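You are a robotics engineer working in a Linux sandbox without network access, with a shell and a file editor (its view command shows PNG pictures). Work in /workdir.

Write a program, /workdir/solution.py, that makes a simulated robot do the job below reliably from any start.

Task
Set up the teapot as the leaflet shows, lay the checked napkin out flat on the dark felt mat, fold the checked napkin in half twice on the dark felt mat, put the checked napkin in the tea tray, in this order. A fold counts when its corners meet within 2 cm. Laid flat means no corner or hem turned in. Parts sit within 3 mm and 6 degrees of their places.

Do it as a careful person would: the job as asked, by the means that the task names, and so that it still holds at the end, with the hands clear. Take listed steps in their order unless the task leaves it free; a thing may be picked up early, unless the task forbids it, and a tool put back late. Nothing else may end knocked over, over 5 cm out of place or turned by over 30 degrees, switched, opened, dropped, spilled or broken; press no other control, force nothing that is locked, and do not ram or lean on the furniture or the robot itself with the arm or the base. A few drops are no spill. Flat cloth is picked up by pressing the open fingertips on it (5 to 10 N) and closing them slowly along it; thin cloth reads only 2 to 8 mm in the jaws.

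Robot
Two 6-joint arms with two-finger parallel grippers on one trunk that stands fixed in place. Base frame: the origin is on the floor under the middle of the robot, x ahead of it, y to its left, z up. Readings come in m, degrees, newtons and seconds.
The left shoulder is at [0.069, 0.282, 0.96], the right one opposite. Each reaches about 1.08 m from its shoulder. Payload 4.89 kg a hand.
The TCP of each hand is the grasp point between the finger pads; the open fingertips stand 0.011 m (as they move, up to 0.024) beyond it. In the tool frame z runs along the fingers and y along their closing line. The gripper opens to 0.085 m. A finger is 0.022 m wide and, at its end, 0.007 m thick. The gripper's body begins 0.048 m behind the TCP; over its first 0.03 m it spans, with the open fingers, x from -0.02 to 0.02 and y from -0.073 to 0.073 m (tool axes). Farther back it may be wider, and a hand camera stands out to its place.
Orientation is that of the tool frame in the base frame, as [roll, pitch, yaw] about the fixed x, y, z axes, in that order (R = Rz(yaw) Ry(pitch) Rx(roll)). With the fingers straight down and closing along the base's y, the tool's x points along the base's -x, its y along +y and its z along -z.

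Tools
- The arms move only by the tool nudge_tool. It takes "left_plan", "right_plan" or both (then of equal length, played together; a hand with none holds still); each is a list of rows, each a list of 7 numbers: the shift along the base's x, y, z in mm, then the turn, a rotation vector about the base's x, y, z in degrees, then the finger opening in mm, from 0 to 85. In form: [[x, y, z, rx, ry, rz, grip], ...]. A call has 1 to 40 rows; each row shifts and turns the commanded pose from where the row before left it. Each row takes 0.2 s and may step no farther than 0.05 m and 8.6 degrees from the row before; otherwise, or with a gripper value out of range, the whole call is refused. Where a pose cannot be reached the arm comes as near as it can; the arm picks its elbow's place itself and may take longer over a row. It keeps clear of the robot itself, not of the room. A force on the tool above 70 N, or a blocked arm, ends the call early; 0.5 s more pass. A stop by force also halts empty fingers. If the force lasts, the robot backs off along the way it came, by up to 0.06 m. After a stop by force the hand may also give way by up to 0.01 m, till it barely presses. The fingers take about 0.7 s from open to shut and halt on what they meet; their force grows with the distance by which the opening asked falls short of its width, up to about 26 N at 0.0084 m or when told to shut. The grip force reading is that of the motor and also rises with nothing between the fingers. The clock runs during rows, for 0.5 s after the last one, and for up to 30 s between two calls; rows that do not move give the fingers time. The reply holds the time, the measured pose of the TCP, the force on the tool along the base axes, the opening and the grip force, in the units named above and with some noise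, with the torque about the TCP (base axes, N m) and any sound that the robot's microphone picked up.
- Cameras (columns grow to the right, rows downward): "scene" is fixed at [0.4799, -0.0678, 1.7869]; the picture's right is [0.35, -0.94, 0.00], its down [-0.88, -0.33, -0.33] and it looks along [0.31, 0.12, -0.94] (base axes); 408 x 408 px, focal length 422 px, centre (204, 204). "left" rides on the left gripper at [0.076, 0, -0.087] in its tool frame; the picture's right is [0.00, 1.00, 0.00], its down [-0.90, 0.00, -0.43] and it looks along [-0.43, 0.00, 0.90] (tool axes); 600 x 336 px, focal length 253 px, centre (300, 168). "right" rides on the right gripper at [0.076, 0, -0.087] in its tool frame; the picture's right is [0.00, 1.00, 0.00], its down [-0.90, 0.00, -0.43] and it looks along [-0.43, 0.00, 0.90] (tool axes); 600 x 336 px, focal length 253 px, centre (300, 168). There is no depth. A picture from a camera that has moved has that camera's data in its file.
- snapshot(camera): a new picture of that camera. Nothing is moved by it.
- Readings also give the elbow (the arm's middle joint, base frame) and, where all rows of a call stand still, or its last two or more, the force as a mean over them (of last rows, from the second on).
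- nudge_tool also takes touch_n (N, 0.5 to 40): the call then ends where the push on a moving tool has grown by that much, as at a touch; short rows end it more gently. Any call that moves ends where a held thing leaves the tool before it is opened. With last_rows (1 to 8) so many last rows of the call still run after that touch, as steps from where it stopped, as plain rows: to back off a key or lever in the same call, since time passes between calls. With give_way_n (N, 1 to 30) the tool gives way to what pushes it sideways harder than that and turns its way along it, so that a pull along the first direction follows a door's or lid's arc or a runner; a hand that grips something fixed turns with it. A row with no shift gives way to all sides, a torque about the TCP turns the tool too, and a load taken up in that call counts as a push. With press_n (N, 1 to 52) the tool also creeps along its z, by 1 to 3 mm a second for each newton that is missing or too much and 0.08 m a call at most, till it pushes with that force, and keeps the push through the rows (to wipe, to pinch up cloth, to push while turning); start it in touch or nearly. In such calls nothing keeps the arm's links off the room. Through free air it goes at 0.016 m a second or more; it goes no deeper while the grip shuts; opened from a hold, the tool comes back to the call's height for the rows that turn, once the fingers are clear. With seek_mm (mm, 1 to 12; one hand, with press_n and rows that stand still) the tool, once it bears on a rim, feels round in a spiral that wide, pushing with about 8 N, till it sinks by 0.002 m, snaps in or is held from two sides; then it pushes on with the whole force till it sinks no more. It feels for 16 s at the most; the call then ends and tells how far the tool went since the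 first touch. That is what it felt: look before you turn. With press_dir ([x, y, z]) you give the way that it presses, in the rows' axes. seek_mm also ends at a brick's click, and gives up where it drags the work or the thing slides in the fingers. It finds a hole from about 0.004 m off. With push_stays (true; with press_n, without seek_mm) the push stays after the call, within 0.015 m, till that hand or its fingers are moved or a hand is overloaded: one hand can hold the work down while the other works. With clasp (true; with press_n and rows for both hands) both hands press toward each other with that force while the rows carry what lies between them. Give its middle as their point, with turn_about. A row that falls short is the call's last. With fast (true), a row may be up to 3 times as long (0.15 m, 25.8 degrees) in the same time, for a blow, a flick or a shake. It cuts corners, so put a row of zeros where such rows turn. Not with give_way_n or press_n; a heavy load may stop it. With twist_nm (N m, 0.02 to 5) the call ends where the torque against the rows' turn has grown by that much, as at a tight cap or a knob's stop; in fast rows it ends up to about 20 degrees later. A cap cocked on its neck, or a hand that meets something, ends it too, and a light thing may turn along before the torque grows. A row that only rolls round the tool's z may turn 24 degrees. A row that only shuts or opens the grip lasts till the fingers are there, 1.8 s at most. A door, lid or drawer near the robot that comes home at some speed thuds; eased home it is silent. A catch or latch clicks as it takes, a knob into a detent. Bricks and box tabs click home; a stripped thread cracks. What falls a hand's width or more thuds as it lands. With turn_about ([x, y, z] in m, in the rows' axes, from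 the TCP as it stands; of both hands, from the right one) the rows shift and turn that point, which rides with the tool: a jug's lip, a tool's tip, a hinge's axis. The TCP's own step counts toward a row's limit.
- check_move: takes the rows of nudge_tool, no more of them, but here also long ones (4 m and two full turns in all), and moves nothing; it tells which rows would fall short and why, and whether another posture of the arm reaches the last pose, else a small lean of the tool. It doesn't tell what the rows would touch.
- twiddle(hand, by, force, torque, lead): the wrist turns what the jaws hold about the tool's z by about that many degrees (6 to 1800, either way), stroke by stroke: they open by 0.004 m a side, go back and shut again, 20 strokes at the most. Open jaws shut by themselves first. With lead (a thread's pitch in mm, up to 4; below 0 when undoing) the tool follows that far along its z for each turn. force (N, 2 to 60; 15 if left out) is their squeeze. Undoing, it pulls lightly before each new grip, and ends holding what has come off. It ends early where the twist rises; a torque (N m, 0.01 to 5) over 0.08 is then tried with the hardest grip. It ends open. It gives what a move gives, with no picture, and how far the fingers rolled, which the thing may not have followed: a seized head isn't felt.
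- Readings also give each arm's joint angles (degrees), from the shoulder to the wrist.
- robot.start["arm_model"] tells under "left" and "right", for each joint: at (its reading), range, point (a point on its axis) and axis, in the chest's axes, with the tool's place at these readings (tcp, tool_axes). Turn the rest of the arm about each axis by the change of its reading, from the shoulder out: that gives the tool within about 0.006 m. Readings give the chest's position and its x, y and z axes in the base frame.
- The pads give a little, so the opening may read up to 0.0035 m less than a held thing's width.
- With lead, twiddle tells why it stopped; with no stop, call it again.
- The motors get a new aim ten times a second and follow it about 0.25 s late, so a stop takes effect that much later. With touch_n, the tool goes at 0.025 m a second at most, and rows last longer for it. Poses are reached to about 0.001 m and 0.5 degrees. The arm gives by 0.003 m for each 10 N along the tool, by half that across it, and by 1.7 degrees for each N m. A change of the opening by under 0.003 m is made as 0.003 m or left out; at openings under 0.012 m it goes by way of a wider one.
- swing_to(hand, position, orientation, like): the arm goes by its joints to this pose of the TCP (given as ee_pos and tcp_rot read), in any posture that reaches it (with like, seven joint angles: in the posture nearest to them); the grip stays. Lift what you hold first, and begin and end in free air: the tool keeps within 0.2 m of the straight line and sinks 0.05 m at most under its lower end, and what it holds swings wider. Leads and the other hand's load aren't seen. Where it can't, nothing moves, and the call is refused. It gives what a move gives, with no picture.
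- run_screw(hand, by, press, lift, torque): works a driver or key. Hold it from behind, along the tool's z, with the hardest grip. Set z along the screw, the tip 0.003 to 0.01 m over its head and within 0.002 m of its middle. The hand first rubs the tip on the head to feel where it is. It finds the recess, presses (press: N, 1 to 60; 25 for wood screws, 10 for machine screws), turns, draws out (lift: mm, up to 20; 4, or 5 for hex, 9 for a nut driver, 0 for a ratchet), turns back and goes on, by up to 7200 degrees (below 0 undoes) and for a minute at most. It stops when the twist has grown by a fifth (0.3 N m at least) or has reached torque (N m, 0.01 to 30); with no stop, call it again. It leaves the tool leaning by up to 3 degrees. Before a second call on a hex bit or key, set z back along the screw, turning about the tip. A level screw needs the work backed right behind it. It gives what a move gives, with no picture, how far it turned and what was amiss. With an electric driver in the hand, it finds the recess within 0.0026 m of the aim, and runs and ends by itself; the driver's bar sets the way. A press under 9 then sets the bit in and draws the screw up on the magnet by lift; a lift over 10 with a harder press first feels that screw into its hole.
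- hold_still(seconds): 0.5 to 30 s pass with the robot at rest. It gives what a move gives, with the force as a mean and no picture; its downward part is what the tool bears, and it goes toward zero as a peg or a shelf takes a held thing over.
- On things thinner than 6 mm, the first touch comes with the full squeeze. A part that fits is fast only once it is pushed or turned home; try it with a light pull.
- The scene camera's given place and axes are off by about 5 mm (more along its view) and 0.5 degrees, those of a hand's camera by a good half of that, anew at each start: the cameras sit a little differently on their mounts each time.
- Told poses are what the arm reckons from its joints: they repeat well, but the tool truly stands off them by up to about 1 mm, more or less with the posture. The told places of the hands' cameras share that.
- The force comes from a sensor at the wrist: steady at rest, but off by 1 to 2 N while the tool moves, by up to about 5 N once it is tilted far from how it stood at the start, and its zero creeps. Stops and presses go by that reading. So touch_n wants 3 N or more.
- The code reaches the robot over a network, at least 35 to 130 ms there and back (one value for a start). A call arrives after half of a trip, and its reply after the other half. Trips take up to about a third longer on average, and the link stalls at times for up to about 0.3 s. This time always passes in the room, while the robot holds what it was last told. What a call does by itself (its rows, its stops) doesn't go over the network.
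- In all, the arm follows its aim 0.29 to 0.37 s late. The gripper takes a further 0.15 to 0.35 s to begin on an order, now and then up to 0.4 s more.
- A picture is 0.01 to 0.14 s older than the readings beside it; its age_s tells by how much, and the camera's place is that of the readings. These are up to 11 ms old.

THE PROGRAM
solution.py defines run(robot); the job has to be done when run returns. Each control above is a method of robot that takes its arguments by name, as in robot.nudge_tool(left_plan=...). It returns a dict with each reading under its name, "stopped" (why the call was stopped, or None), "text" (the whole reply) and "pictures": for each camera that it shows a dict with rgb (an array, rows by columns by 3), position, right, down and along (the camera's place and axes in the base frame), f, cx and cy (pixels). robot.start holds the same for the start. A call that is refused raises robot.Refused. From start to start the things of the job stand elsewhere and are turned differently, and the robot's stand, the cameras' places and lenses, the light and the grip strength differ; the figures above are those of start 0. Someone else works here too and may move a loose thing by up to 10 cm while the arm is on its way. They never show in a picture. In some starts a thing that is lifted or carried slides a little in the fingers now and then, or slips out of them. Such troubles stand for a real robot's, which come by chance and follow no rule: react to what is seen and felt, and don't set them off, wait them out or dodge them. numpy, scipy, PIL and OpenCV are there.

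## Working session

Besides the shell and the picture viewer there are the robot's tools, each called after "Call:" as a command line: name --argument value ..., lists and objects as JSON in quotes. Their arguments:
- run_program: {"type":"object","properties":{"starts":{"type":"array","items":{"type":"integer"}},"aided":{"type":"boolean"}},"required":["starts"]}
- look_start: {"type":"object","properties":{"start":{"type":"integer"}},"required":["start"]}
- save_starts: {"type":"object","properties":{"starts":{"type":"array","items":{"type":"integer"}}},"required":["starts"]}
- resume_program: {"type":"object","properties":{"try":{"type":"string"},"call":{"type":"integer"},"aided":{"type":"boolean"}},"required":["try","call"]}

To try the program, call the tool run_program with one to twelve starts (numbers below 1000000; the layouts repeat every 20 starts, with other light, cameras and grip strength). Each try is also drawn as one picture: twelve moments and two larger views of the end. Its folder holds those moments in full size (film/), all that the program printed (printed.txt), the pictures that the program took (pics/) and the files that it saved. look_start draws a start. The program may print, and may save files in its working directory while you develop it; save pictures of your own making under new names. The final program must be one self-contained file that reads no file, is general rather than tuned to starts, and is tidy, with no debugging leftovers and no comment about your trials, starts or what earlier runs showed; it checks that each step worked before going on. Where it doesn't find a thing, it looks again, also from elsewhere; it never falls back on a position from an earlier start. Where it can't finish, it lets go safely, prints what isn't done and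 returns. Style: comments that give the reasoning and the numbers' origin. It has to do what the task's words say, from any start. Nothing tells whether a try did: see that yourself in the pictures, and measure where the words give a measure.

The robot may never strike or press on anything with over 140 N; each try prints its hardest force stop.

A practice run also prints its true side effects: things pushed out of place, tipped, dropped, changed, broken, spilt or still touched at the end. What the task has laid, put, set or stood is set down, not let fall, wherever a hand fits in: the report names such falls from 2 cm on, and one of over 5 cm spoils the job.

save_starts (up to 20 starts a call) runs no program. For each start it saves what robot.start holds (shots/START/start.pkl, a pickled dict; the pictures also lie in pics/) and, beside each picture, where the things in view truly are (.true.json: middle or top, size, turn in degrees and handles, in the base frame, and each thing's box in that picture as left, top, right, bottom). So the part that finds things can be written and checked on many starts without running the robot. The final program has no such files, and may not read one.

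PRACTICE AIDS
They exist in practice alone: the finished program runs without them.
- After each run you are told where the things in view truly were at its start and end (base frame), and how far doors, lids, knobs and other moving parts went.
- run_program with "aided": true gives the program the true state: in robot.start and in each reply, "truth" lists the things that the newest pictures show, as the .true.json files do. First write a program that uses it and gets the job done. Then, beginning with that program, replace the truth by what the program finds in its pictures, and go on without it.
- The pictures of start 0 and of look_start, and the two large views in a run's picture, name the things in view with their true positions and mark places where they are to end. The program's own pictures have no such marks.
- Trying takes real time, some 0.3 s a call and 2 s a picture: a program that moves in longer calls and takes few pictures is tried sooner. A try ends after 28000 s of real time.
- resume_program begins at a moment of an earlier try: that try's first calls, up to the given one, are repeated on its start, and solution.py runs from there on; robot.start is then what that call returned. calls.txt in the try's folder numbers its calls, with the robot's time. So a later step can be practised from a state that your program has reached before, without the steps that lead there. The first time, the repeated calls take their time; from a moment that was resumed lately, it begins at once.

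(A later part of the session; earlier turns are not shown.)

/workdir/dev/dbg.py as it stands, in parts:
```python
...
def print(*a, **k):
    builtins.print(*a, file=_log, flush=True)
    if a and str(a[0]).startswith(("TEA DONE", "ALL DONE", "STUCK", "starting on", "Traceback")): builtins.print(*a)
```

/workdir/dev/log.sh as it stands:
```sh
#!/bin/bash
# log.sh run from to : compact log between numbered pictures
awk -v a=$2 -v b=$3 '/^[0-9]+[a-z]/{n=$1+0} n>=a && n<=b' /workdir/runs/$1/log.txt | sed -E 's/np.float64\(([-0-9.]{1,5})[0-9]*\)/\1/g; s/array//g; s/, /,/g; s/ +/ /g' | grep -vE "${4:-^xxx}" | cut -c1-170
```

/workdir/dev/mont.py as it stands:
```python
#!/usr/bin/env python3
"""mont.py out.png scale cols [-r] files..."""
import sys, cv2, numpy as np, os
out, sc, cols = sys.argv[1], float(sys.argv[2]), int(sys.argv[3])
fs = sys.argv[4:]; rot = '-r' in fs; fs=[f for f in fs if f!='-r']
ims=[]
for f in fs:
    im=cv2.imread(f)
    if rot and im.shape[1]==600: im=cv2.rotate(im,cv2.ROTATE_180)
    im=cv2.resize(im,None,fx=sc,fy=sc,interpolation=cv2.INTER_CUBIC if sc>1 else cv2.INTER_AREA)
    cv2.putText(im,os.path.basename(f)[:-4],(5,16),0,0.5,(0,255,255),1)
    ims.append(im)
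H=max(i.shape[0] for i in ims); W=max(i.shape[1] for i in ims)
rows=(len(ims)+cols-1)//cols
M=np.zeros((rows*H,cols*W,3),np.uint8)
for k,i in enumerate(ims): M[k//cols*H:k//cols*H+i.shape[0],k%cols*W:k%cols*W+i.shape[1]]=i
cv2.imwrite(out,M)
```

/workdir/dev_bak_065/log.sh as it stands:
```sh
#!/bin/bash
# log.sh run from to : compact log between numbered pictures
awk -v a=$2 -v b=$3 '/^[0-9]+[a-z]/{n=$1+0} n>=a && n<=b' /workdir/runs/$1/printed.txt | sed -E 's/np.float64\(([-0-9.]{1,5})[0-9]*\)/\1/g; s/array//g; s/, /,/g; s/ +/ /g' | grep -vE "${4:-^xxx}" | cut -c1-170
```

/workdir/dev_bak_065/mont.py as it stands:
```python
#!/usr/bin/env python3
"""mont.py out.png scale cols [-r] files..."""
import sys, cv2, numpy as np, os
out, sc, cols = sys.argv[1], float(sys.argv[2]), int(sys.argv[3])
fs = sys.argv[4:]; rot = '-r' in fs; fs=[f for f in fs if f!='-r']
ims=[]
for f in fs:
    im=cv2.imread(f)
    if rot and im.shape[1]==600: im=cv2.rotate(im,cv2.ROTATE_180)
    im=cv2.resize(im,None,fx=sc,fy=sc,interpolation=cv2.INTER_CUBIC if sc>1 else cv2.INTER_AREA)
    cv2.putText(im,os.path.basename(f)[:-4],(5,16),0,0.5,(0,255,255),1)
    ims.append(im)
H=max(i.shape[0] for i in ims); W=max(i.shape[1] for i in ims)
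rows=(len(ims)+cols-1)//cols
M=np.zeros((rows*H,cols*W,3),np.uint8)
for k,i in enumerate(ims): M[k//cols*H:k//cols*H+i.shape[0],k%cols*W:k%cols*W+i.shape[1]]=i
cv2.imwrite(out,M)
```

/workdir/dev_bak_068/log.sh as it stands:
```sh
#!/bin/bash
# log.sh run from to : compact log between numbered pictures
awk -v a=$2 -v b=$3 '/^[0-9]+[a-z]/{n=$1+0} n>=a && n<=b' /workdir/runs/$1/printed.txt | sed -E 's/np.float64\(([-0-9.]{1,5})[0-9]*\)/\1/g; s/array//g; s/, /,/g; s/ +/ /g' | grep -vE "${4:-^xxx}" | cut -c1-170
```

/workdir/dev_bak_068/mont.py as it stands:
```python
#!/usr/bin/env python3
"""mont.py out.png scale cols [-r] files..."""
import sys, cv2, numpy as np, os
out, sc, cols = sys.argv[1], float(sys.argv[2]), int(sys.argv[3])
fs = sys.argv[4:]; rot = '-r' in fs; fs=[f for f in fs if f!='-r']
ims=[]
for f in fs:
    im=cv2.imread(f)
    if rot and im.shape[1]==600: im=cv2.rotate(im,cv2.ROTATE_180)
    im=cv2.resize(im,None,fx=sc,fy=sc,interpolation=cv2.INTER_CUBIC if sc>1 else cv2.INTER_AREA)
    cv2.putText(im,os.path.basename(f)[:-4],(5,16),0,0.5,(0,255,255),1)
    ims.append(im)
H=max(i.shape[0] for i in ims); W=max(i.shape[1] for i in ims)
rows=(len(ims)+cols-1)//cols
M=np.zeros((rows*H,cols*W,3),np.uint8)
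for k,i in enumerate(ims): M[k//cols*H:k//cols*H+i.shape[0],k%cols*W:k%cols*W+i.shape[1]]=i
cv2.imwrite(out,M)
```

Call:
run_program --starts '[0,3,5,7,8,10,11,14,16,17,18,19]' --aided true

```text
start 0: the program ran to its end; ended at 905 s after 446 calls; force stops 0; side effects: wj napkin is still touched; picture: runs/069_start0/film.png
truly, at the start (base frame, m): tealight glass middle [0.765, -0.06, 0.749], turned -12.0 degrees; tealight middle [0.672, -0.007, 0.751], turned 19.0 degrees; warmer cross middle [0.703, 0.22, 0.75], turned 25.0 degrees; teapot middle [0.952, 0.131, 0.781], turned -160.0 degrees; tea infuser middle [0.86, -0.037, 0.773], turned 97.0 degrees; teapot lid middle [0.784, 0.054, 0.759], turned -47.0 degrees; checked napkin middle [0.793, 0.402, 0.757], its own corners [[0.72, 0.49, 0.741], [0.764, 0.375, 0.743], [0.844, 0.32, 0.784], [0.82, 0.459, 0.741]], 30% lying open; dark felt mat top [0.828, 0.07, 0.743], turned 180.0 degrees; tea tray top [0.843, -0.26, 0.746], turned 180.0 degrees; tea tray middle [0.843, -0.26, 0.752], turned -90.0 degrees
truly, at the end (base frame, m): warmer cross middle [0.97, -0.261, 0.789], turned 0.0 degrees; teapot middle [0.97, -0.259, 0.834], turned -95.0 degrees; tea infuser middle [0.969, -0.261, 0.852], turned 82.0 degrees; teapot lid middle [0.969, -0.261, 0.891], turned -70.0 degrees; checked napkin middle [0.703, 0.074, 0.754], its own corners [[0.669, -0.065, 0.752], [0.742, 0.08, 0.759], [0.736, 0.063, 0.745], [0.75, 0.078, 0.744]], 25% lying open; dark felt mat top [0.828, 0.07, 0.743], turned 180.0 degrees; tea tray top [0.843, -0.26, 0.746], turned 180.0 degrees; tea tray middle [0.843, -0.26, 0.752], turned -90.0 degrees; tea warmer middle [0.971, -0.26, 0.768], turned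 -90.0 degrees
TEA DONE 360.5
starting on the napkin again: the corners do not meet
starting on the napkin again: the napkin slipped
STUCK TimeUp()

start 3: the program ran to its end; ended at 901 s after 432 calls; force stops 0; side effects: wj napkin is still touched; picture: runs/069_start3/film.png
truly, at the start (base frame, m): tealight glass middle [0.712, -0.075, 0.749], turned 95.0 degrees; tealight middle [0.748, -0.198, 0.751], turned -11.0 degrees; warmer cross middle [0.742, 0.103, 0.75], turned -165.0 degrees; teapot middle [0.949, -0.011, 0.781], turned 2.0 degrees; tea infuser middle [0.919, -0.175, 0.773], turned 117.0 degrees; teapot lid middle [0.811, -0.122, 0.759], turned -95.0 degrees; checked napkin middle [0.782, 0.302, 0.757], its own corners [[0.75, 0.406, 0.741], [0.749, 0.27, 0.743], [0.795, 0.205, 0.741], [0.832, 0.363, 0.741]], 30% lying open; dark felt mat top [0.828, -0.03, 0.743], turned 180.0 degrees; tea tray top [0.843, -0.36, 0.746], turned 180.0 degrees; tea tray middle [0.843, -0.36, 0.752], turned -90.0 degrees; tea warmer middle [0.971, -0.36, 0.768], turned -90.0 degrees
truly, at the end (base frame, m): teapot middle [0.971, -0.36, 0.834], turned -89.0 degrees; teapot lid middle [0.972, -0.362, 0.891], turned -114.0 degrees; checked napkin middle [0.85, -0.003, 0.745], its own corners [[0.73, 0.152, 0.744], [0.704, -0.113, 0.752], [0.976, -0.157, 0.744], [0.993, 0.112, 0.752]], 96% lying open; dark felt mat top [0.828, -0.03, 0.743], turned 180.0 degrees; tea warmer middle [0.971, -0.36, 0.768], turned -90.0 degrees; tea set leaflet middle [1.179, -0.028, 0.873], turned -90.0 degrees; tea tray middle [0.843, -0.36, 0.752], turned -90.0 degrees
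TEA DONE 293.3
STUCK TimeUp()

start 5: the program ran to its end; ended at 635 s after 324 calls; force stops 0; side effects: none; picture: runs/069_start5/film.png
truly, at the start (base frame, m): tealight glass middle [0.698, -0.155, 0.749], turned 68.0 degrees; tealight middle [0.727, -0.084, 0.751], turned -179.0 degrees; warmer cross middle [0.779, 0.058, 0.75], turned -91.0 degrees; teapot middle [0.927, 0.021, 0.781], turned -106.0 degrees; tea infuser middle [0.808, -0.121, 0.773], turned -174.0 degrees; teapot lid middle [0.928, -0.162, 0.759], turned -149.0 degrees; checked napkin middle [0.785, 0.303, 0.759], its own corners [[0.717, 0.389, 0.766], [0.751, 0.278, 0.743], [0.798, 0.203, 0.741], [0.827, 0.344, 0.742]], 28% lying open; dark felt mat top [0.828, -0.03, 0.743], turned 180.0 degrees; tea tray top [0.843, -0.36, 0.746], turned 180.0 degrees; tea tray middle [0.843, -0.36, 0.752], turned -90.0 degrees
truly, at the end (base frame, m): warmer cross middle [0.97, -0.361, 0.789], turned -90.0 degrees; teapot middle [0.97, -0.359, 0.834], turned -90.0 degrees; tea infuser middle [0.97, -0.361, 0.852], turned 169.0 degrees; teapot lid middle [0.971, -0.361, 0.891], turned -162.0 degrees; checked napkin middle [0.768, -0.352, 0.751], its own corners [[0.703, -0.308, 0.76], [0.701, -0.295, 0.747], [0.694, -0.288, 0.747], [0.709, -0.287, 0.748]], 27% lying open; dark felt mat top [0.828, -0.03, 0.743], turned 180.0 degrees; tea tray top [0.843, -0.36, 0.746], turned 180.0 degrees
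TEA DONE 324.0
ALL DONE 632.1

start 7: the program ran to its end; ended at 901 s after 452 calls; force stops 0; side effects: wj napkin is still touched; picture: runs/069_start7/film.png
truly, at the start (base frame, m): tealight glass middle [0.668, -0.081, 0.749], turned 130.0 degrees; tealight middle [1.001, -0.109, 0.751], turned 118.0 degrees; warmer cross middle [0.752, 0.076, 0.75], turned 114.0 degrees; teapot middle [0.948, 0.077, 0.781], turned -155.0 degrees; tea infuser middle [0.911, -0.114, 0.773], turned -136.0 degrees; teapot lid middle [0.789, -0.079, 0.759], turned 61.0 degrees; checked napkin middle [0.816, 0.335, 0.758], its own corners [[0.718, 0.397, 0.741], [0.789, 0.305, 0.743], [0.846, 0.247, 0.741], [0.857, 0.427, 0.741]], 32% lying open; dark felt mat top [0.828, -0.03, 0.743], turned 180.0 degrees; tea tray top [0.843, -0.36, 0.746], turned 180.0 degrees; tea tray middle [0.843, -0.36, 0.752], turned -90.0 degrees
truly, at the end (base frame, m): warmer cross middle [0.97, -0.36, 0.789], turned 90.0 degrees; teapot middle [0.97, -0.359, 0.834], turned -90.0 degrees; tea infuser middle [0.97, -0.361, 0.852], turned -152.0 degrees; teapot lid middle [0.971, -0.361, 0.891], turned 40.0 degrees; checked napkin middle [0.709, -0.006, 0.756], its own corners [[0.849, -0.034, 0.751], [0.65, 0.11, 0.744], [0.641, 0.104, 0.746], [0.643, -0.127, 0.774]], 45% lying open; dark felt mat top [0.828, -0.03, 0.743], turned 180.0 degrees; tea tray top [0.843, -0.36, 0.746], turned 180.0 degrees; tea tray middle [0.843, -0.36, 0.752], turned -90.0 degrees; tea warmer middle [0.971, -0.36, 0.768], turned -90.0 degrees
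TEA DONE 366.0
starting on the napkin again: the corners do not meet
STUCK TimeUp()

start 8: the program ran to its end; ended at 291 s after 152 calls; force stops 0; side effects: none; picture: runs/069_start8/film.png
truly, at the start (base frame, m): tealight glass middle [0.67, -0.046, 0.749], turned 72.0 degrees; tealight middle [0.829, -0.07, 0.751], turned 175.0 degrees; warmer cross middle [0.748, 0.065, 0.75], turned -90.0 degrees; teapot middle [0.93, 0.078, 0.781], turned 158.0 degrees; tea infuser middle [0.922, -0.088, 0.773], turned -173.0 degrees; teapot lid middle [0.779, -0.152, 0.759], turned -84.0 degrees; checked napkin middle [0.805, 0.324, 0.759], its own corners [[0.777, 0.434, 0.741], [0.749, 0.311, 0.742], [0.784, 0.226, 0.741], [0.874, 0.367, 0.741]], 30% lying open; dark felt mat top [0.828, -0.03, 0.743], turned 180.0 degrees; tea tray top [0.843, -0.36, 0.746], turned 180.0 degrees; tea tray middle [0.843, -0.36, 0.752], turned -90.0 degrees
truly, at the end (base frame, m): tealight glass middle [0.971, -0.361, 0.758], turned 44.0 degrees; warmer cross middle [0.97, -0.361, 0.789], turned -90.0 degrees; teapot middle [0.964, -0.374, 0.834], turned -91.0 degrees; tea infuser middle [0.922, -0.088, 0.773], turned -173.0 degrees; teapot lid middle [0.779, -0.152, 0.759], turned -84.0 degrees; checked napkin middle [0.805, 0.324, 0.759], its own corners [[0.777, 0.434, 0.741], [0.749, 0.311, 0.742], [0.784, 0.226, 0.741], [0.874, 0.367, 0.741]], 30% lying open; dark felt mat top [0.828, -0.03, 0.743], turned 180.0 degrees; tea tray top [0.843, -0.36, 0.746], turned 180.0 degrees
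STUCK Stuck('the teapot is not to be found')

start 10: the program ran to its end; ended at 625 s after 323 calls; force stops 0; side effects: none; picture: runs/069_start10/film.png
truly, at the start (base frame, m): tealight glass middle [0.746, -0.104, 0.749], turned 79.0 degrees; tealight middle [0.743, -0.184, 0.751], turned -108.0 degrees; warmer cross middle [0.735, 0.061, 0.75], turned -54.0 degrees; teapot middle [0.934, 0.004, 0.781], turned -88.0 degrees; tea infuser middle [0.939, -0.146, 0.773], turned -177.0 degrees; teapot lid middle [0.861, -0.152, 0.759], turned -76.0 degrees; checked napkin middle [0.814, 0.241, 0.758], its own corners [[0.786, 0.351, 0.741], [0.784, 0.232, 0.743], [0.807, 0.132, 0.745], [0.854, 0.306, 0.741]], 32% lying open; dark felt mat top [0.828, -0.03, 0.743], turned 180.0 degrees; tea tray top [0.843, -0.36, 0.746], turned 180.0 degrees
truly, at the end (base frame, m): tealight glass middle [0.97, -0.36, 0.758], turned 58.0 degrees; warmer cross middle [0.97, -0.36, 0.789], turned -90.0 degrees; teapot middle [0.97, -0.359, 0.834], turned -90.0 degrees; tea infuser middle [0.971, -0.36, 0.852], turned 169.0 degrees; teapot lid middle [0.971, -0.36, 0.891], turned -91.0 degrees; checked napkin middle [0.77, -0.35, 0.751], its own corners [[0.694, -0.29, 0.754], [0.704, -0.285, 0.75], [0.701, -0.301, 0.759], [0.706, -0.297, 0.747]], 28% lying open; dark felt mat top [0.828, -0.03, 0.743], turned 180.0 degrees; tea tray top [0.843, -0.36, 0.746], turned 180.0 degrees
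TEA DONE 305.9
ALL DONE 620.8

start 11: the program ran to its end; ended at 903 s after 445 calls; force stops 0; side effects: wj napkin is still touched; picture: runs/069_start11/film.png
truly, at the start (base frame, m): tealight glass middle [0.765, -0.11, 0.749], turned 86.0 degrees; tealight middle [0.715, -0.172, 0.751], turned 4.0 degrees; warmer cross middle [0.753, 0.022, 0.75], turned 163.0 degrees; teapot middle [0.908, 0.012, 0.781], turned -90.0 degrees; tea infuser middle [0.878, -0.174, 0.773], turned 168.0 degrees; teapot lid middle [1.004, -0.019, 0.759], turned 92.0 degrees; checked napkin middle [0.811, 0.293, 0.758], its own corners [[0.741, 0.373, 0.741], [0.78, 0.262, 0.743], [0.853, 0.218, 0.77], [0.821, 0.366, 0.741]], 28% lying open; dark felt mat top [0.828, -0.03, 0.743], turned -180.0 degrees; tea tray top [0.843, -0.36, 0.746], turned -180.0 degrees
truly, at the end (base frame, m): warmer cross middle [0.97, -0.361, 0.789], turned 90.0 degrees; teapot middle [0.97, -0.359, 0.834], turned -89.0 degrees; tea infuser middle [0.97, -0.36, 0.852], turned 156.0 degrees; teapot lid middle [0.97, -0.361, 0.891], turned 73.0 degrees; checked napkin middle [0.746, 0.203, 0.754], its own corners [[0.767, 0.198, 0.741], [0.749, 0.053, 0.769], [0.751, 0.206, 0.755], [0.729, 0.366, 0.785]], 44% lying open; dark felt mat top [0.828, -0.03, 0.743], turned -180.0 degrees; tea tray top [0.843, -0.36, 0.746], turned 180.0 degrees; tea tray middle [0.843, -0.36, 0.752], turned -90.0 degrees
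TEA DONE 305.2
starting on the napkin again: the napkin slipped
starting on the napkin again: a corner could not be pinched up
starting on the napkin again: a corner could not be pinched up
STUCK TimeUp()

start 14: the program ran to its end; ended at 680 s after 347 calls; force stops 0; side effects: none; picture: runs/069_start14/film.png
truly, at the start (base frame, m): tealight glass middle [0.713, -0.223, 0.749], turned 45.0 degrees; tealight middle [0.983, -0.206, 0.751], turned -133.0 degrees; warmer cross middle [0.757, -0.084, 0.75], turned -16.0 degrees; teapot middle [0.962, -0.059, 0.781], turned -4.0 degrees; tea infuser middle [0.891, -0.208, 0.773], turned 111.0 degrees; teapot lid middle [0.87, 0.064, 0.759], turned -111.0 degrees; checked napkin middle [0.844, 0.24, 0.755], its own corners [[0.798, 0.345, 0.741], [0.814, 0.223, 0.741], [0.883, 0.107, 0.741], [0.896, 0.313, 0.741]], 36% lying open; dark felt mat top [0.828, -0.08, 0.743], turned 180.0 degrees; tea tray top [0.843, -0.41, 0.746], turned 180.0 degrees; tea tray middle [0.843, -0.41, 0.752], turned -90.0 degrees
truly, at the end (base frame, m): warmer cross middle [0.97, -0.411, 0.789], turned 0.0 degrees; teapot middle [0.972, -0.41, 0.834], turned -90.0 degrees; tea infuser middle [0.972, -0.411, 0.852], turned 97.0 degrees; teapot lid middle [0.973, -0.411, 0.891], turned -142.0 degrees; checked napkin middle [0.772, -0.404, 0.748], its own corners [[0.7, -0.347, 0.748], [0.701, -0.346, 0.748], [0.701, -0.349, 0.75], [0.706, -0.347, 0.747]], 27% lying open; dark felt mat top [0.828, -0.08, 0.743], turned 180.0 degrees; tea tray top [0.843, -0.41, 0.746], turned 180.0 degrees
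TEA DONE 290.1
ALL DONE 676.8

start 16: the program ran to its end; ended at 828 s after 403 calls; force stops 0; side effects: none; picture: runs/069_start16/film.png
truly, at the start (base frame, m): tealight glass middle [0.917, -0.122, 0.749], turned 145.0 degrees; tealight middle [0.687, -0.081, 0.751], turned 84.0 degrees; warmer cross middle [0.784, 0.048, 0.75], turned 143.0 degrees; teapot middle [0.973, 0.07, 0.781], turned -123.0 degrees; tea infuser middle [0.686, -0.163, 0.773], turned -25.0 degrees; teapot lid middle [0.788, -0.095, 0.759], turned -117.0 degrees; checked napkin middle [0.897, 0.302, 0.761], its own corners [[0.834, 0.384, 0.764], [0.878, 0.276, 0.743], [0.935, 0.21, 0.741], [0.908, 0.385, 0.741]], 27% lying open; dark felt mat top [0.828, -0.03, 0.743], turned 180.0 degrees; tea tray top [0.843, -0.36, 0.746], turned 180.0 degrees; tea tray middle [0.843, -0.36, 0.752], turned -90.0 degrees; tea warmer middle [0.971, -0.36, 0.768], turned -90.0 degrees
truly, at the end (base frame, m): warmer cross middle [0.972, -0.36, 0.789], turned 90.0 degrees; teapot middle [0.969, -0.359, 0.834], turned -92.0 degrees; tea infuser middle [0.969, -0.36, 0.852], turned -43.0 degrees; teapot lid middle [0.97, -0.36, 0.891], turned -138.0 degrees; checked napkin middle [0.77, -0.349, 0.748], its own corners [[0.705, -0.284, 0.751], [0.705, -0.291, 0.752], [0.701, -0.294, 0.749], [0.7, -0.284, 0.75]], 28% lying open; dark felt mat top [0.828, -0.03, 0.743], turned 180.0 degrees; tea tray top [0.843, -0.36, 0.746], turned 180.0 degrees
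TEA DONE 325.9
ALL DONE 824.9

start 17: the program ran to its end; ended at 699 s after 354 calls; force stops 0; side effects: none; picture: runs/069_start17/film.png
truly, at the start (base frame, m): tealight glass middle [0.716, -0.044, 0.749], turned 76.0 degrees; tealight middle [0.789, -0.03, 0.751], turned -80.0 degrees; warmer cross middle [0.759, 0.074, 0.75], turned -85.0 degrees; teapot middle [0.935, 0.087, 0.781], turned 85.0 degrees; tea infuser middle [0.893, -0.076, 0.773], turned 134.0 degrees; teapot lid middle [0.799, -0.114, 0.759], turned 10.0 degrees; checked napkin middle [0.867, 0.291, 0.757], its own corners [[0.846, 0.403, 0.741], [0.838, 0.269, 0.741], [0.849, 0.213, 0.741], [0.922, 0.352, 0.741]], 29% lying open; dark felt mat top [0.828, -0.03, 0.743], turned 180.0 degrees; tea tray top [0.843, -0.36, 0.746], turned 180.0 degrees; tea tray middle [0.843, -0.36, 0.752], turned -90.0 degrees
truly, at the end (base frame, m): warmer cross middle [0.97, -0.36, 0.789], turned -90.0 degrees; teapot middle [0.971, -0.36, 0.834], turned -89.0 degrees; tea infuser middle [0.97, -0.361, 0.852], turned 115.0 degrees; teapot lid middle [0.97, -0.36, 0.891], turned -8.0 degrees; checked napkin middle [0.764, -0.35, 0.749], its own corners [[0.688, -0.289, 0.748], [0.698, -0.287, 0.747], [0.696, -0.295, 0.754], [0.695, -0.295, 0.747]], 27% lying open; dark felt mat top [0.828, -0.03, 0.743], turned 180.0 degrees; tea tray top [0.843, -0.36, 0.746], turned 180.0 degrees
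TEA DONE 337.6
ALL DONE 695.7

start 18: the program ran to its end; ended at 903 s after 465 calls; force stops 0; side effects: none; picture: runs/069_start18/film.png
truly, at the start (base frame, m): tealight glass middle [0.673, -0.158, 0.749], turned -154.0 degrees; tealight middle [0.649, -0.066, 0.751], turned 100.0 degrees; warmer cross middle [0.75, 0.013, 0.75], turned 177.0 degrees; teapot middle [0.907, 0.058, 0.781], turned -93.0 degrees; tea infuser middle [0.892, -0.144, 0.773], turned -95.0 degrees; teapot lid middle [0.801, -0.107, 0.759], turned 4.0 degrees; checked napkin middle [0.878, 0.301, 0.761], its own corners [[0.836, 0.397, 0.741], [0.838, 0.275, 0.743], [0.878, 0.229, 0.763], [0.928, 0.349, 0.741]], 26% lying open; dark felt mat top [0.828, -0.03, 0.743], turned -180.0 degrees; tea tray top [0.843, -0.36, 0.746], turned -180.0 degrees
truly, at the end (base frame, m): warmer cross middle [0.971, -0.36, 0.789], turned -180.0 degrees; teapot middle [0.97, -0.358, 0.834], turned -90.0 degrees; tea infuser middle [0.971, -0.36, 0.852], turned -109.0 degrees; teapot lid middle [0.972, -0.36, 0.891], turned -14.0 degrees; checked napkin middle [0.858, -0.022, 0.746], its own corners [[0.978, -0.137, 0.744], [0.734, -0.14, 0.744], [0.737, -0.017, 0.745], [0.972, 0.056, 0.778]], 70% lying open; dark felt mat top [0.828, -0.03, 0.743], turned -180.0 degrees; tea tray top [0.843, -0.36, 0.746], turned -180.0 degrees; tea tray middle [0.843, -0.36, 0.752], turned -90.0 degrees; tea warmer middle [0.971, -0.36, 0.768], turned -90.0 degrees; tea set leaflet middle [1.156, 0.014, 0.873], turned -83.0 degrees
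TEA DONE 284.8
starting on the napkin again: the corners do not meet
STUCK TimeUp()

start 19: the program ran to its end; ended at 901 s after 435 calls; force stops 0; side effects: none; picture: runs/069_start19/film.png
truly, at the start (base frame, m): tealight glass middle [0.687, -0.189, 0.749], turned -126.0 degrees; tealight middle [0.723, -0.113, 0.751], turned 4.0 degrees; warmer cross middle [0.757, 0.021, 0.75], turned -15.0 degrees; teapot middle [0.964, -0.008, 0.781], turned 7.0 degrees; tea infuser middle [0.908, -0.121, 0.773], turned -179.0 degrees; teapot lid middle [0.8, -0.101, 0.759], turned 5.0 degrees; checked napkin middle [0.844, 0.31, 0.759], its own corners [[0.864, 0.411, 0.741], [0.805, 0.308, 0.741], [0.833, 0.217, 0.741], [0.89, 0.34, 0.741]], 30% lying open; dark felt mat top [0.828, -0.03, 0.743], turned 180.0 degrees; tea tray top [0.843, -0.36, 0.746], turned 180.0 degrees; tea tray middle [0.843, -0.36, 0.752], turned -90.0 degrees
truly, at the end (base frame, m): warmer cross middle [0.97, -0.361, 0.789], turned -90.0 degrees; teapot middle [0.971, -0.359, 0.834], turned -90.0 degrees; tea infuser middle [0.971, -0.361, 0.852], turned 167.0 degrees; teapot lid middle [0.972, -0.361, 0.891], turned -11.0 degrees; checked napkin middle [0.81, -0.006, 0.745], its own corners [[0.959, -0.042, 0.744], [0.946, -0.04, 0.756], [0.741, 0.127, 0.752], [0.749, 0.129, 0.744]], 52% lying open; dark felt mat top [0.828, -0.03, 0.743], turned 180.0 degrees; tea tray top [0.843, -0.36, 0.746], turned 180.0 degrees; tea tray middle [0.843, -0.36, 0.752], turned -90.0 degrees; tea set leaflet middle [1.187, -0.05, 0.873], turned -90.0 degrees; tea warmer middle [0.971, -0.36, 0.768], turned -90.0 degrees
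TEA DONE 372.8
STUCK TimeUp()
```

```bash
cd /workdir/runs; L=""; for s in 0 3 5 7 10 11 14 16 17 18 19; do for n in $(ls 069_start$s | grep -E "^[0-9]+(look|close)\.png" | sort -n | head -9); do L="$L 069_start$s/$n"; done; done; python ../dev/mont.py ../v/a.png 0.42 9 $L; grep -h kite 069_start*/log.txt | tr '\n' ';'
```

```text
kite 0.331 0.034 0.883;kite 0.246 0.044 0.948;kite 0.339 0.034 0.0;kite 0.336 0.034 0.971;kite 0.245 0.044 0.0;kite 0.242 0.034 0.721;kite 0.309 0.034 0.911;kite 0.331 0.034 0.799;kite 0.32 0.034 0.541;kite 0.315 0.044 0.93;kite 0.319 0.034 0.948;kite 0.328 0.034 0.795;kite 0.225 0.044 0.0;kite 0.331 0.034 0.941;kite 0.315 0.034 0.874;kite 0.311 0.034 0.931;kite 0.321 0.044 0.928;kite 0.343 0.034 0.0;kite 0.339 0.034 0.0;kite 0.3 0.034 0.77;kite 0.204 0.034 0.57;
```

View /workdir/v/a.png

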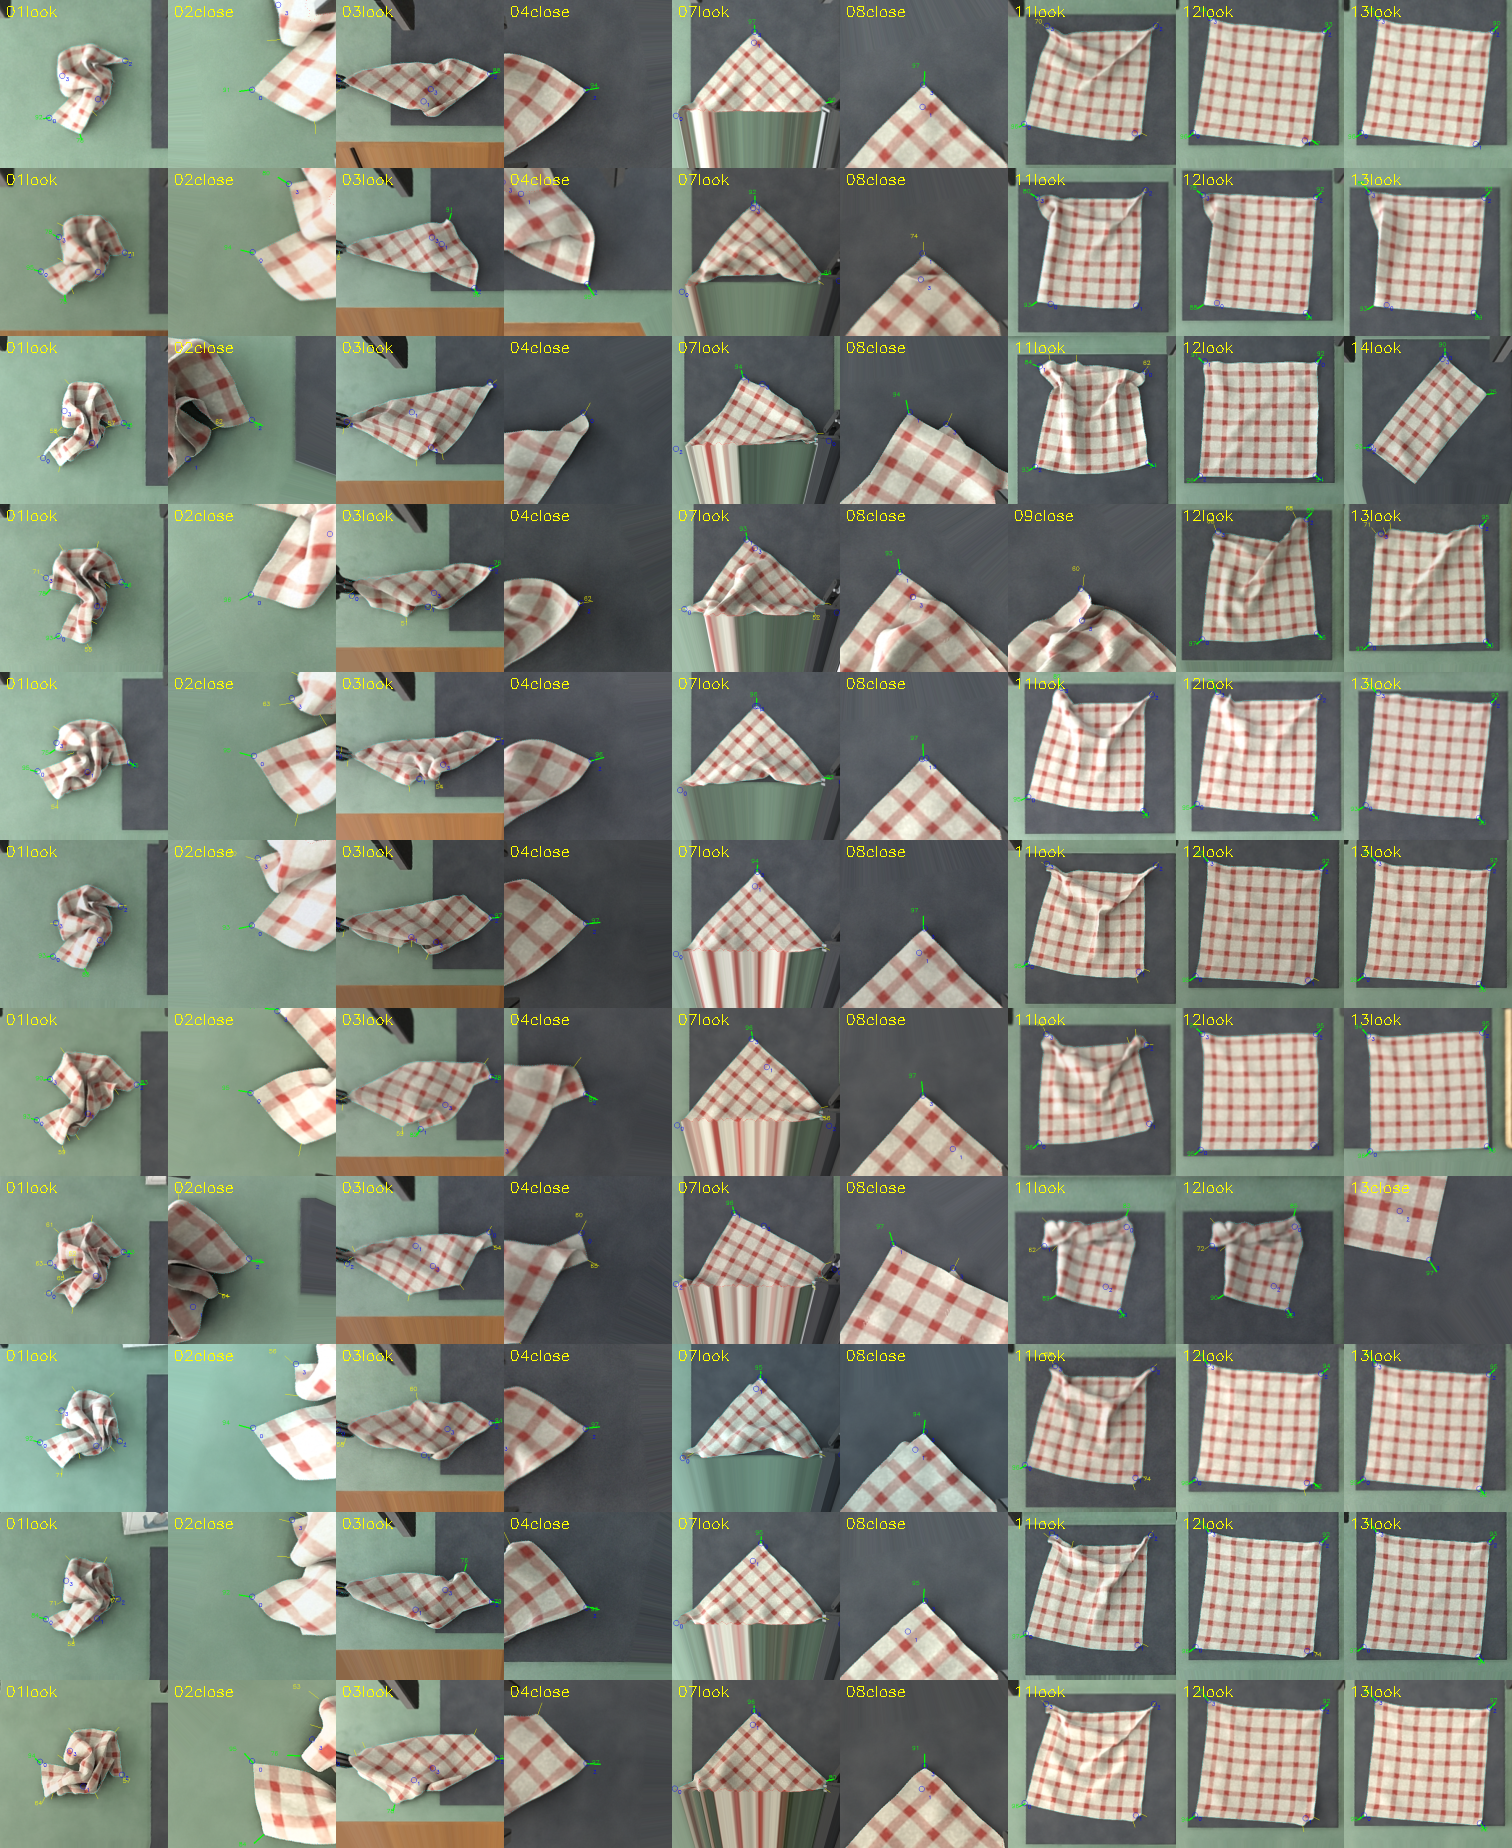

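```bash
cd /workdir/dev; cat > brief.py <<'E'
import sys,re,ast,numpy as np,glob
run=sys.argv[1]
for s in sys.argv[2:]:
    out=[];K=None;n=''
    for l in open(f'/workdir/runs/{run}_start{s}/log.txt'):
        l=l.strip()
        m=re.match(r'(\d+)(\w+) t ([\d.]+) .*?K (\[\[.*?\]\])',l)
        if m: n=m[1];K=np.array(ast.literal_eval(m[4]));t=float(m[3]); 
        if m and m[2] in('f2no',): out.append('f2no')
        if l.startswith('flat?'):
            w=l.split(); b=re.findall(r'\[.*?\]',l); out.append(f'[{n}]{w[1]}/{int(float(w[2])*1000)}{"" if w[3]=="True" else "OUT"}b{b[1].replace(" ","")}')
        elif l.startswith('folded?'):
            h=re.findall(r'[\d.]+',l); D=np.linalg.norm(K[:,None]-K,axis=2)
            d=np.sort(D,1)[:,1].max() if D.max()>150 else D.max()
            out.append(f'F[{n}]{float(h[0])*1000:.0f}x{float(h[1])*1000:.0f}=>{d:.0f}(z{K[:,2].max()-744})')
        elif l.startswith('shut'): out.append('s'+'+'.join(x[0]+y for x,y in re.findall(r"'(\w+)', ([\d.]+)",l)))
        elif l.startswith('kite'): out.append('kite'+l.split()[1])
        elif l.startswith(('lost','REACH','STUCK','starting','ALL','TEA')): out.append('<'+l[:60].replace('starting on the napkin again','AGAIN')+'>')
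    print(s,':',' '.join(out))
E
python brief.py 069 0 3 5 7 10 11 14 16 17 18 19
```

```text
0 : <TEA DONE 360.5> sl2.0 kite0.331 sr2.0 sl2.0 [11]0.848/15OUTb[1,12,0,0] [13]0.975/7OUTb[0,10,0,0] [14]0.976/8b[0,10,0,0] sl2.0+r2.4 F[16]142x284=>29(z6) sr2.0+l0.7 f2no sr2.4+l2.4 F[26]180x181=>104(z5) <AGAIN: the corners do not meet> sl0.0 sl2.0 kite0.246 sr2.7 sl2.4 <lost stopped in row 4 (left hand): the arm was blocked (hand> <AGAIN: the napkin slipped> <STUCK TimeUp()>
3 : <TEA DONE 293.3> sl2.0 kite0.311 sr2.0 sl1.7 [11]0.78/31b[4,8,14,0] [12]0.875/23b[0,4,12,0] [13]0.886/20b[1,5,9,0] sl0.0 sl1.7 kite0.321 sr0.0 sr2.0 sl2.0 [27]0.698/32b[3,2,0,1] [28]0.831/23b[4,1,0,0] sl2.0 kite0.343 sr2.0 sl2.0 [40]0.789/43OUTb[1,1,17,0] [42]0.973/8OUTb[0,3,0,0] <STUCK TimeUp()>
5 : <TEA DONE 324.0> sl2.4 kite0.339 sr6.7 sl1.9 [11]0.779/37b[3,6,0,0] [12]0.967/6b[1,6,0,0] sl1.9+r1.9 F[15]142x284=>24(z22) sr1.6+l3.5 F[21]144x146=>21(z17) sr6.1 F[24]141x146=>25(z16) <ALL DONE 632.1>
7 : <TEA DONE 366.0> sl2.3 kite0.3 sr2.1 sl2.8 sl1.6 [12]0.82/47b[0,0,0,32] [13]0.928/16b[0,0,9,6] [15]0.878/25OUTb[0,0,0,5] [16]0.994/3b[0,0,6,3] sl2.1+r2.1 F[19]142x281=>32(z24) sr2.1+l2.3 f2no sr2.1+l2.8 F[29]144x149=>43(z3) sr2.1 F[32]145x160=>28(z5) <AGAIN: the corners do not meet> sl2.1 kite0.204 sr2.8 <STUCK TimeUp()>
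10 : <TEA DONE 305.9> sl2.5 kite0.339 sr2.0 sl2.0 [11]0.828/37b[0,1,0,0] [12]0.919/21b[0,1,3,0] [13]0.979/5b[0,2,5,0] sl2.5+r2.0 F[15]140x283=>7(z5) sr2.0+l2.5 F[21]144x149=>15(z8) sr6.5 F[24]150x153=>19(z15) <ALL DONE 620.8>
11 : <TEA DONE 305.2> sl2.4 kite0.336 sr2.4 sl2.4 [11]0.797/21b[0,13,0,0] [13]0.963/8b[0,4,0,0] [14]0.965/9b[0,4,0,0] sl2.0+r2.0 F[16]140x283=>9(z6) sr1.5+l2.4 f2no sr2.4+l2.8 F[26]142x146=>9(z5) sr6.0 <lost stopped in row 6 (right hand): the held thing left the > <AGAIN: the napkin slipped> sl0.0 sl2.8 kite0.245 <AGAIN: a corner could not be pinched > sl2.0 kite0.242 <AGAIN: a corner could not be pinched > sl9.9 kite0.309 sr1.3 <STUCK TimeUp()>
14 : <TEA DONE 290.1> sl2.4 kite0.331 sr8.0 sl2.4 [11]0.751/30b[1,13,0,0] [13]0.982/7OUTb[0,4,0,1] [14]0.987/7b[0,4,0,0] sl2.0+r2.0 F[17]142x281=>3(z1) sr2.0+l1.6 f2no sr2.7+l5.2 F[27]143x144=>9(z2) sr4.8 F[30]141x144=>6(z6) <ALL DONE 676.8>
16 : <TEA DONE 325.9> sl2.3 kite0.32 sr2.0 sl2.6 sl0.0 sl3.6 kite0.315 sr2.0 sl2.3 [23]0.809/23b[0,4,0,7] [24]0.967/13b[0,3,0,0] [25]0.983/8b[0,4,0,0] sl2.0+r2.0 F[27]142x281=>4(z4) sr4.0+l5.0 F[33]143x145=>23(z8) sr4.3 F[36]144x145=>11(z8) <ALL DONE 824.9>
17 : <TEA DONE 337.6> sl2.3 kite0.319 sr2.1 sl2.1 [11]0.813/22b[0,13,0,0] [13]0.977/10b[0,5,0,0] [14]0.982/9b[0,5,0,0] [15]0.984/8b[0,6,0,0] sl2.1+r2.1 F[18]142x280=>6(z6) sr1.6+l2.8 F[24]142x149=>11(z3) sr4.8 F[27]146x148=>12(z10) <ALL DONE 695.7>
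18 : <TEA DONE 284.8> sl2.5 kite0.328 sr2.1 sl2.1 [11]0.807/32b[1,11,0,0] [13]0.96/9b[0,5,0,0] [14]0.967/7b[0,4,0,0] sl2.1+r2.1 F[16]140x281=>29(z6) sr1.5+l2.1 f2no sr1.5+l2.9 f2no sr2.5+l2.9 F[30]143x153=>33(z4) sr1.5 F[32]143x157=>33(z3) sr1.5 F[34]144x159=>33(z2) <AGAIN: the corners do not meet> sl1.5 sl2.5 kite0.225 sr2.5 sl1.5 sl2.1 [47]0.696/7b[10,4,1,0] <STUCK TimeUp()>
19 : <TEA DONE 372.8> sl2.0 kite0.331 sr2.0 sl2.0 [11]0.838/19OUTb[1,10,0,0] [13]0.968/11b[0,5,0,0] [14]0.97/11b[0,5,0,0] [15]0.974/10b[0,5,0,0] [16]0.973/12b[0,3,0,0] [17]0.978/10b[0,5,0,0] sl1.6 kite0.315 sr0.0 sr2.0 sl2.0 [30]0.772/48b[3,0,0,0] [31]0.966/9b[5,0,0,0] sl2.0+r2.0 F[33]143x282=>16(z12) <STUCK TimeUp()>
```

```bash
cd /workdir/runs; python ../dev/mont.py ../v/a.png 0.55 8 069_start0/{14look,15drape,16look,17close,18close,19f2no,20f2no,26look}.png 069_start18/{14look,15drape,16look,17close,18close,19f2no,20f2no,30look}.png 069_start5/{13look,14drape,15look,16close,17close,18f2,19f2,21look}.png 069_start7/{17look,18drape,19look,20close,21close,22f2no,23f2no,29look}.png 069_start14/{15look,16drape,17look,18close,19close,20f2no,21f2no,27look}.png 2>&1 | tail -1; cd ../dev; ./log.sh 069_start0 14 16; ./log.sh 069_start18 14 16;  ./log.sh 069_start5 12 15; ./log.sh 069_start7 17 19
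```

```text
14look t 548.9 open 1.0 top 0.761 K [[696,224,744],[681,-41,761],[947,-77,747],[971,194,744]] near 272.0 all 392.0
flat? 0.976 0.008 True [96,83,95,92] [0,10,0,0] 0
shut [('left',2.0,24.9),('right',2.4,3.4)]
15drape t 582.6 open 0.17 K [[804,274,770],[969,73,779],[1007,83,776],[808,271,779]] tips [[814,259,891],[980,87,892]] w [2.0,2.4]
16look t 599.8 open 0.54 top 0.75 K [[762,234,744],[929,37,744],[957,34,750],[764,231,745]] near 29.0 all 279.0
folded? [0.1416 0.2837] 0.501 44.284 [0.812 0.0853 0.7424]
14look t 466.1 open 0.99 top 0.755 K [[685,123,744],[670,-141,755],[942,-173,744],[959,101,750]] near 275.0 all 392.0
flat? 0.967 0.007 True [97,94,94,95] [0,4,0,0] 0
shut [('left',2.1,41.1),('right',2.1,41.1)]
15drape t 494.2 open 0.17 K [[768,161,774],[974,-5,776],[998,1,779],[795,183,780]] tips [[792,165,893],[978,12,893]] w [2.1,2.1]
16look t 511.7 open 0.52 top 0.752 K [[743,131,750],[934,-41,743],[963,-42,744],[747,129,750]] near 29.0 all 280.0
folded? [0.1405 0.2811] 0.496 51.443 [ 0.8098 -0.0073 0.7445]
12look t 482.3 open 0.96 top 0.762 K [[926,-165,762],[937,100,744],[664,112,744],[665,-160,760]] near 272.0 all 382.0
flat? 0.967 0.006 True [97,94,91,92] [1,6,0,0] 0
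shut [('left',1.9,29.9),('right',1.9,29.8)]
13drape t 511.6 open 0.17 K [[1007,16,784],[791,180,781],[775,169,772],[987,2,775]] tips [[793,163,893],[979,13,893]] w [1.9,1.9]
14look t 529.3 open 0.52 top 0.766 K [[952,-47,766],[748,127,751],[745,131,751],[959,-42,744]] near 24.0 all 275.0
15look t 538.0 open 0.52 top 0.766 K [[952,-47,766],[748,127,751],[745,131,751],[959,-42,744]] near 24.0 all 275.0
folded? [0.1417 0.2843] 0.496 51.152 [ 0.8139 -0.0083 0.7446]
17drape t 637.1 open 0.18 K [[780,176,769],[989,0,769],[1000,8,776],[809,195,791]] tips [[791,165,891],[979,12,891]] w [2.1,2.1]
18look t 655.1 open 0.52 top 0.768 K [[745,134,745],[961,-40,744],[961,-41,745],[742,112,768]] near 32.0 all 278.0
19look t 666.1 open 0.52 top 0.768 K [[745,134,745],[961,-40,744],[961,-41,745],[742,112,768]] near 32.0 all 278.0
folded? [0.1416 0.281 ] 0.5 51.26 [ 0.8102 -0.0062 0.7444]
```

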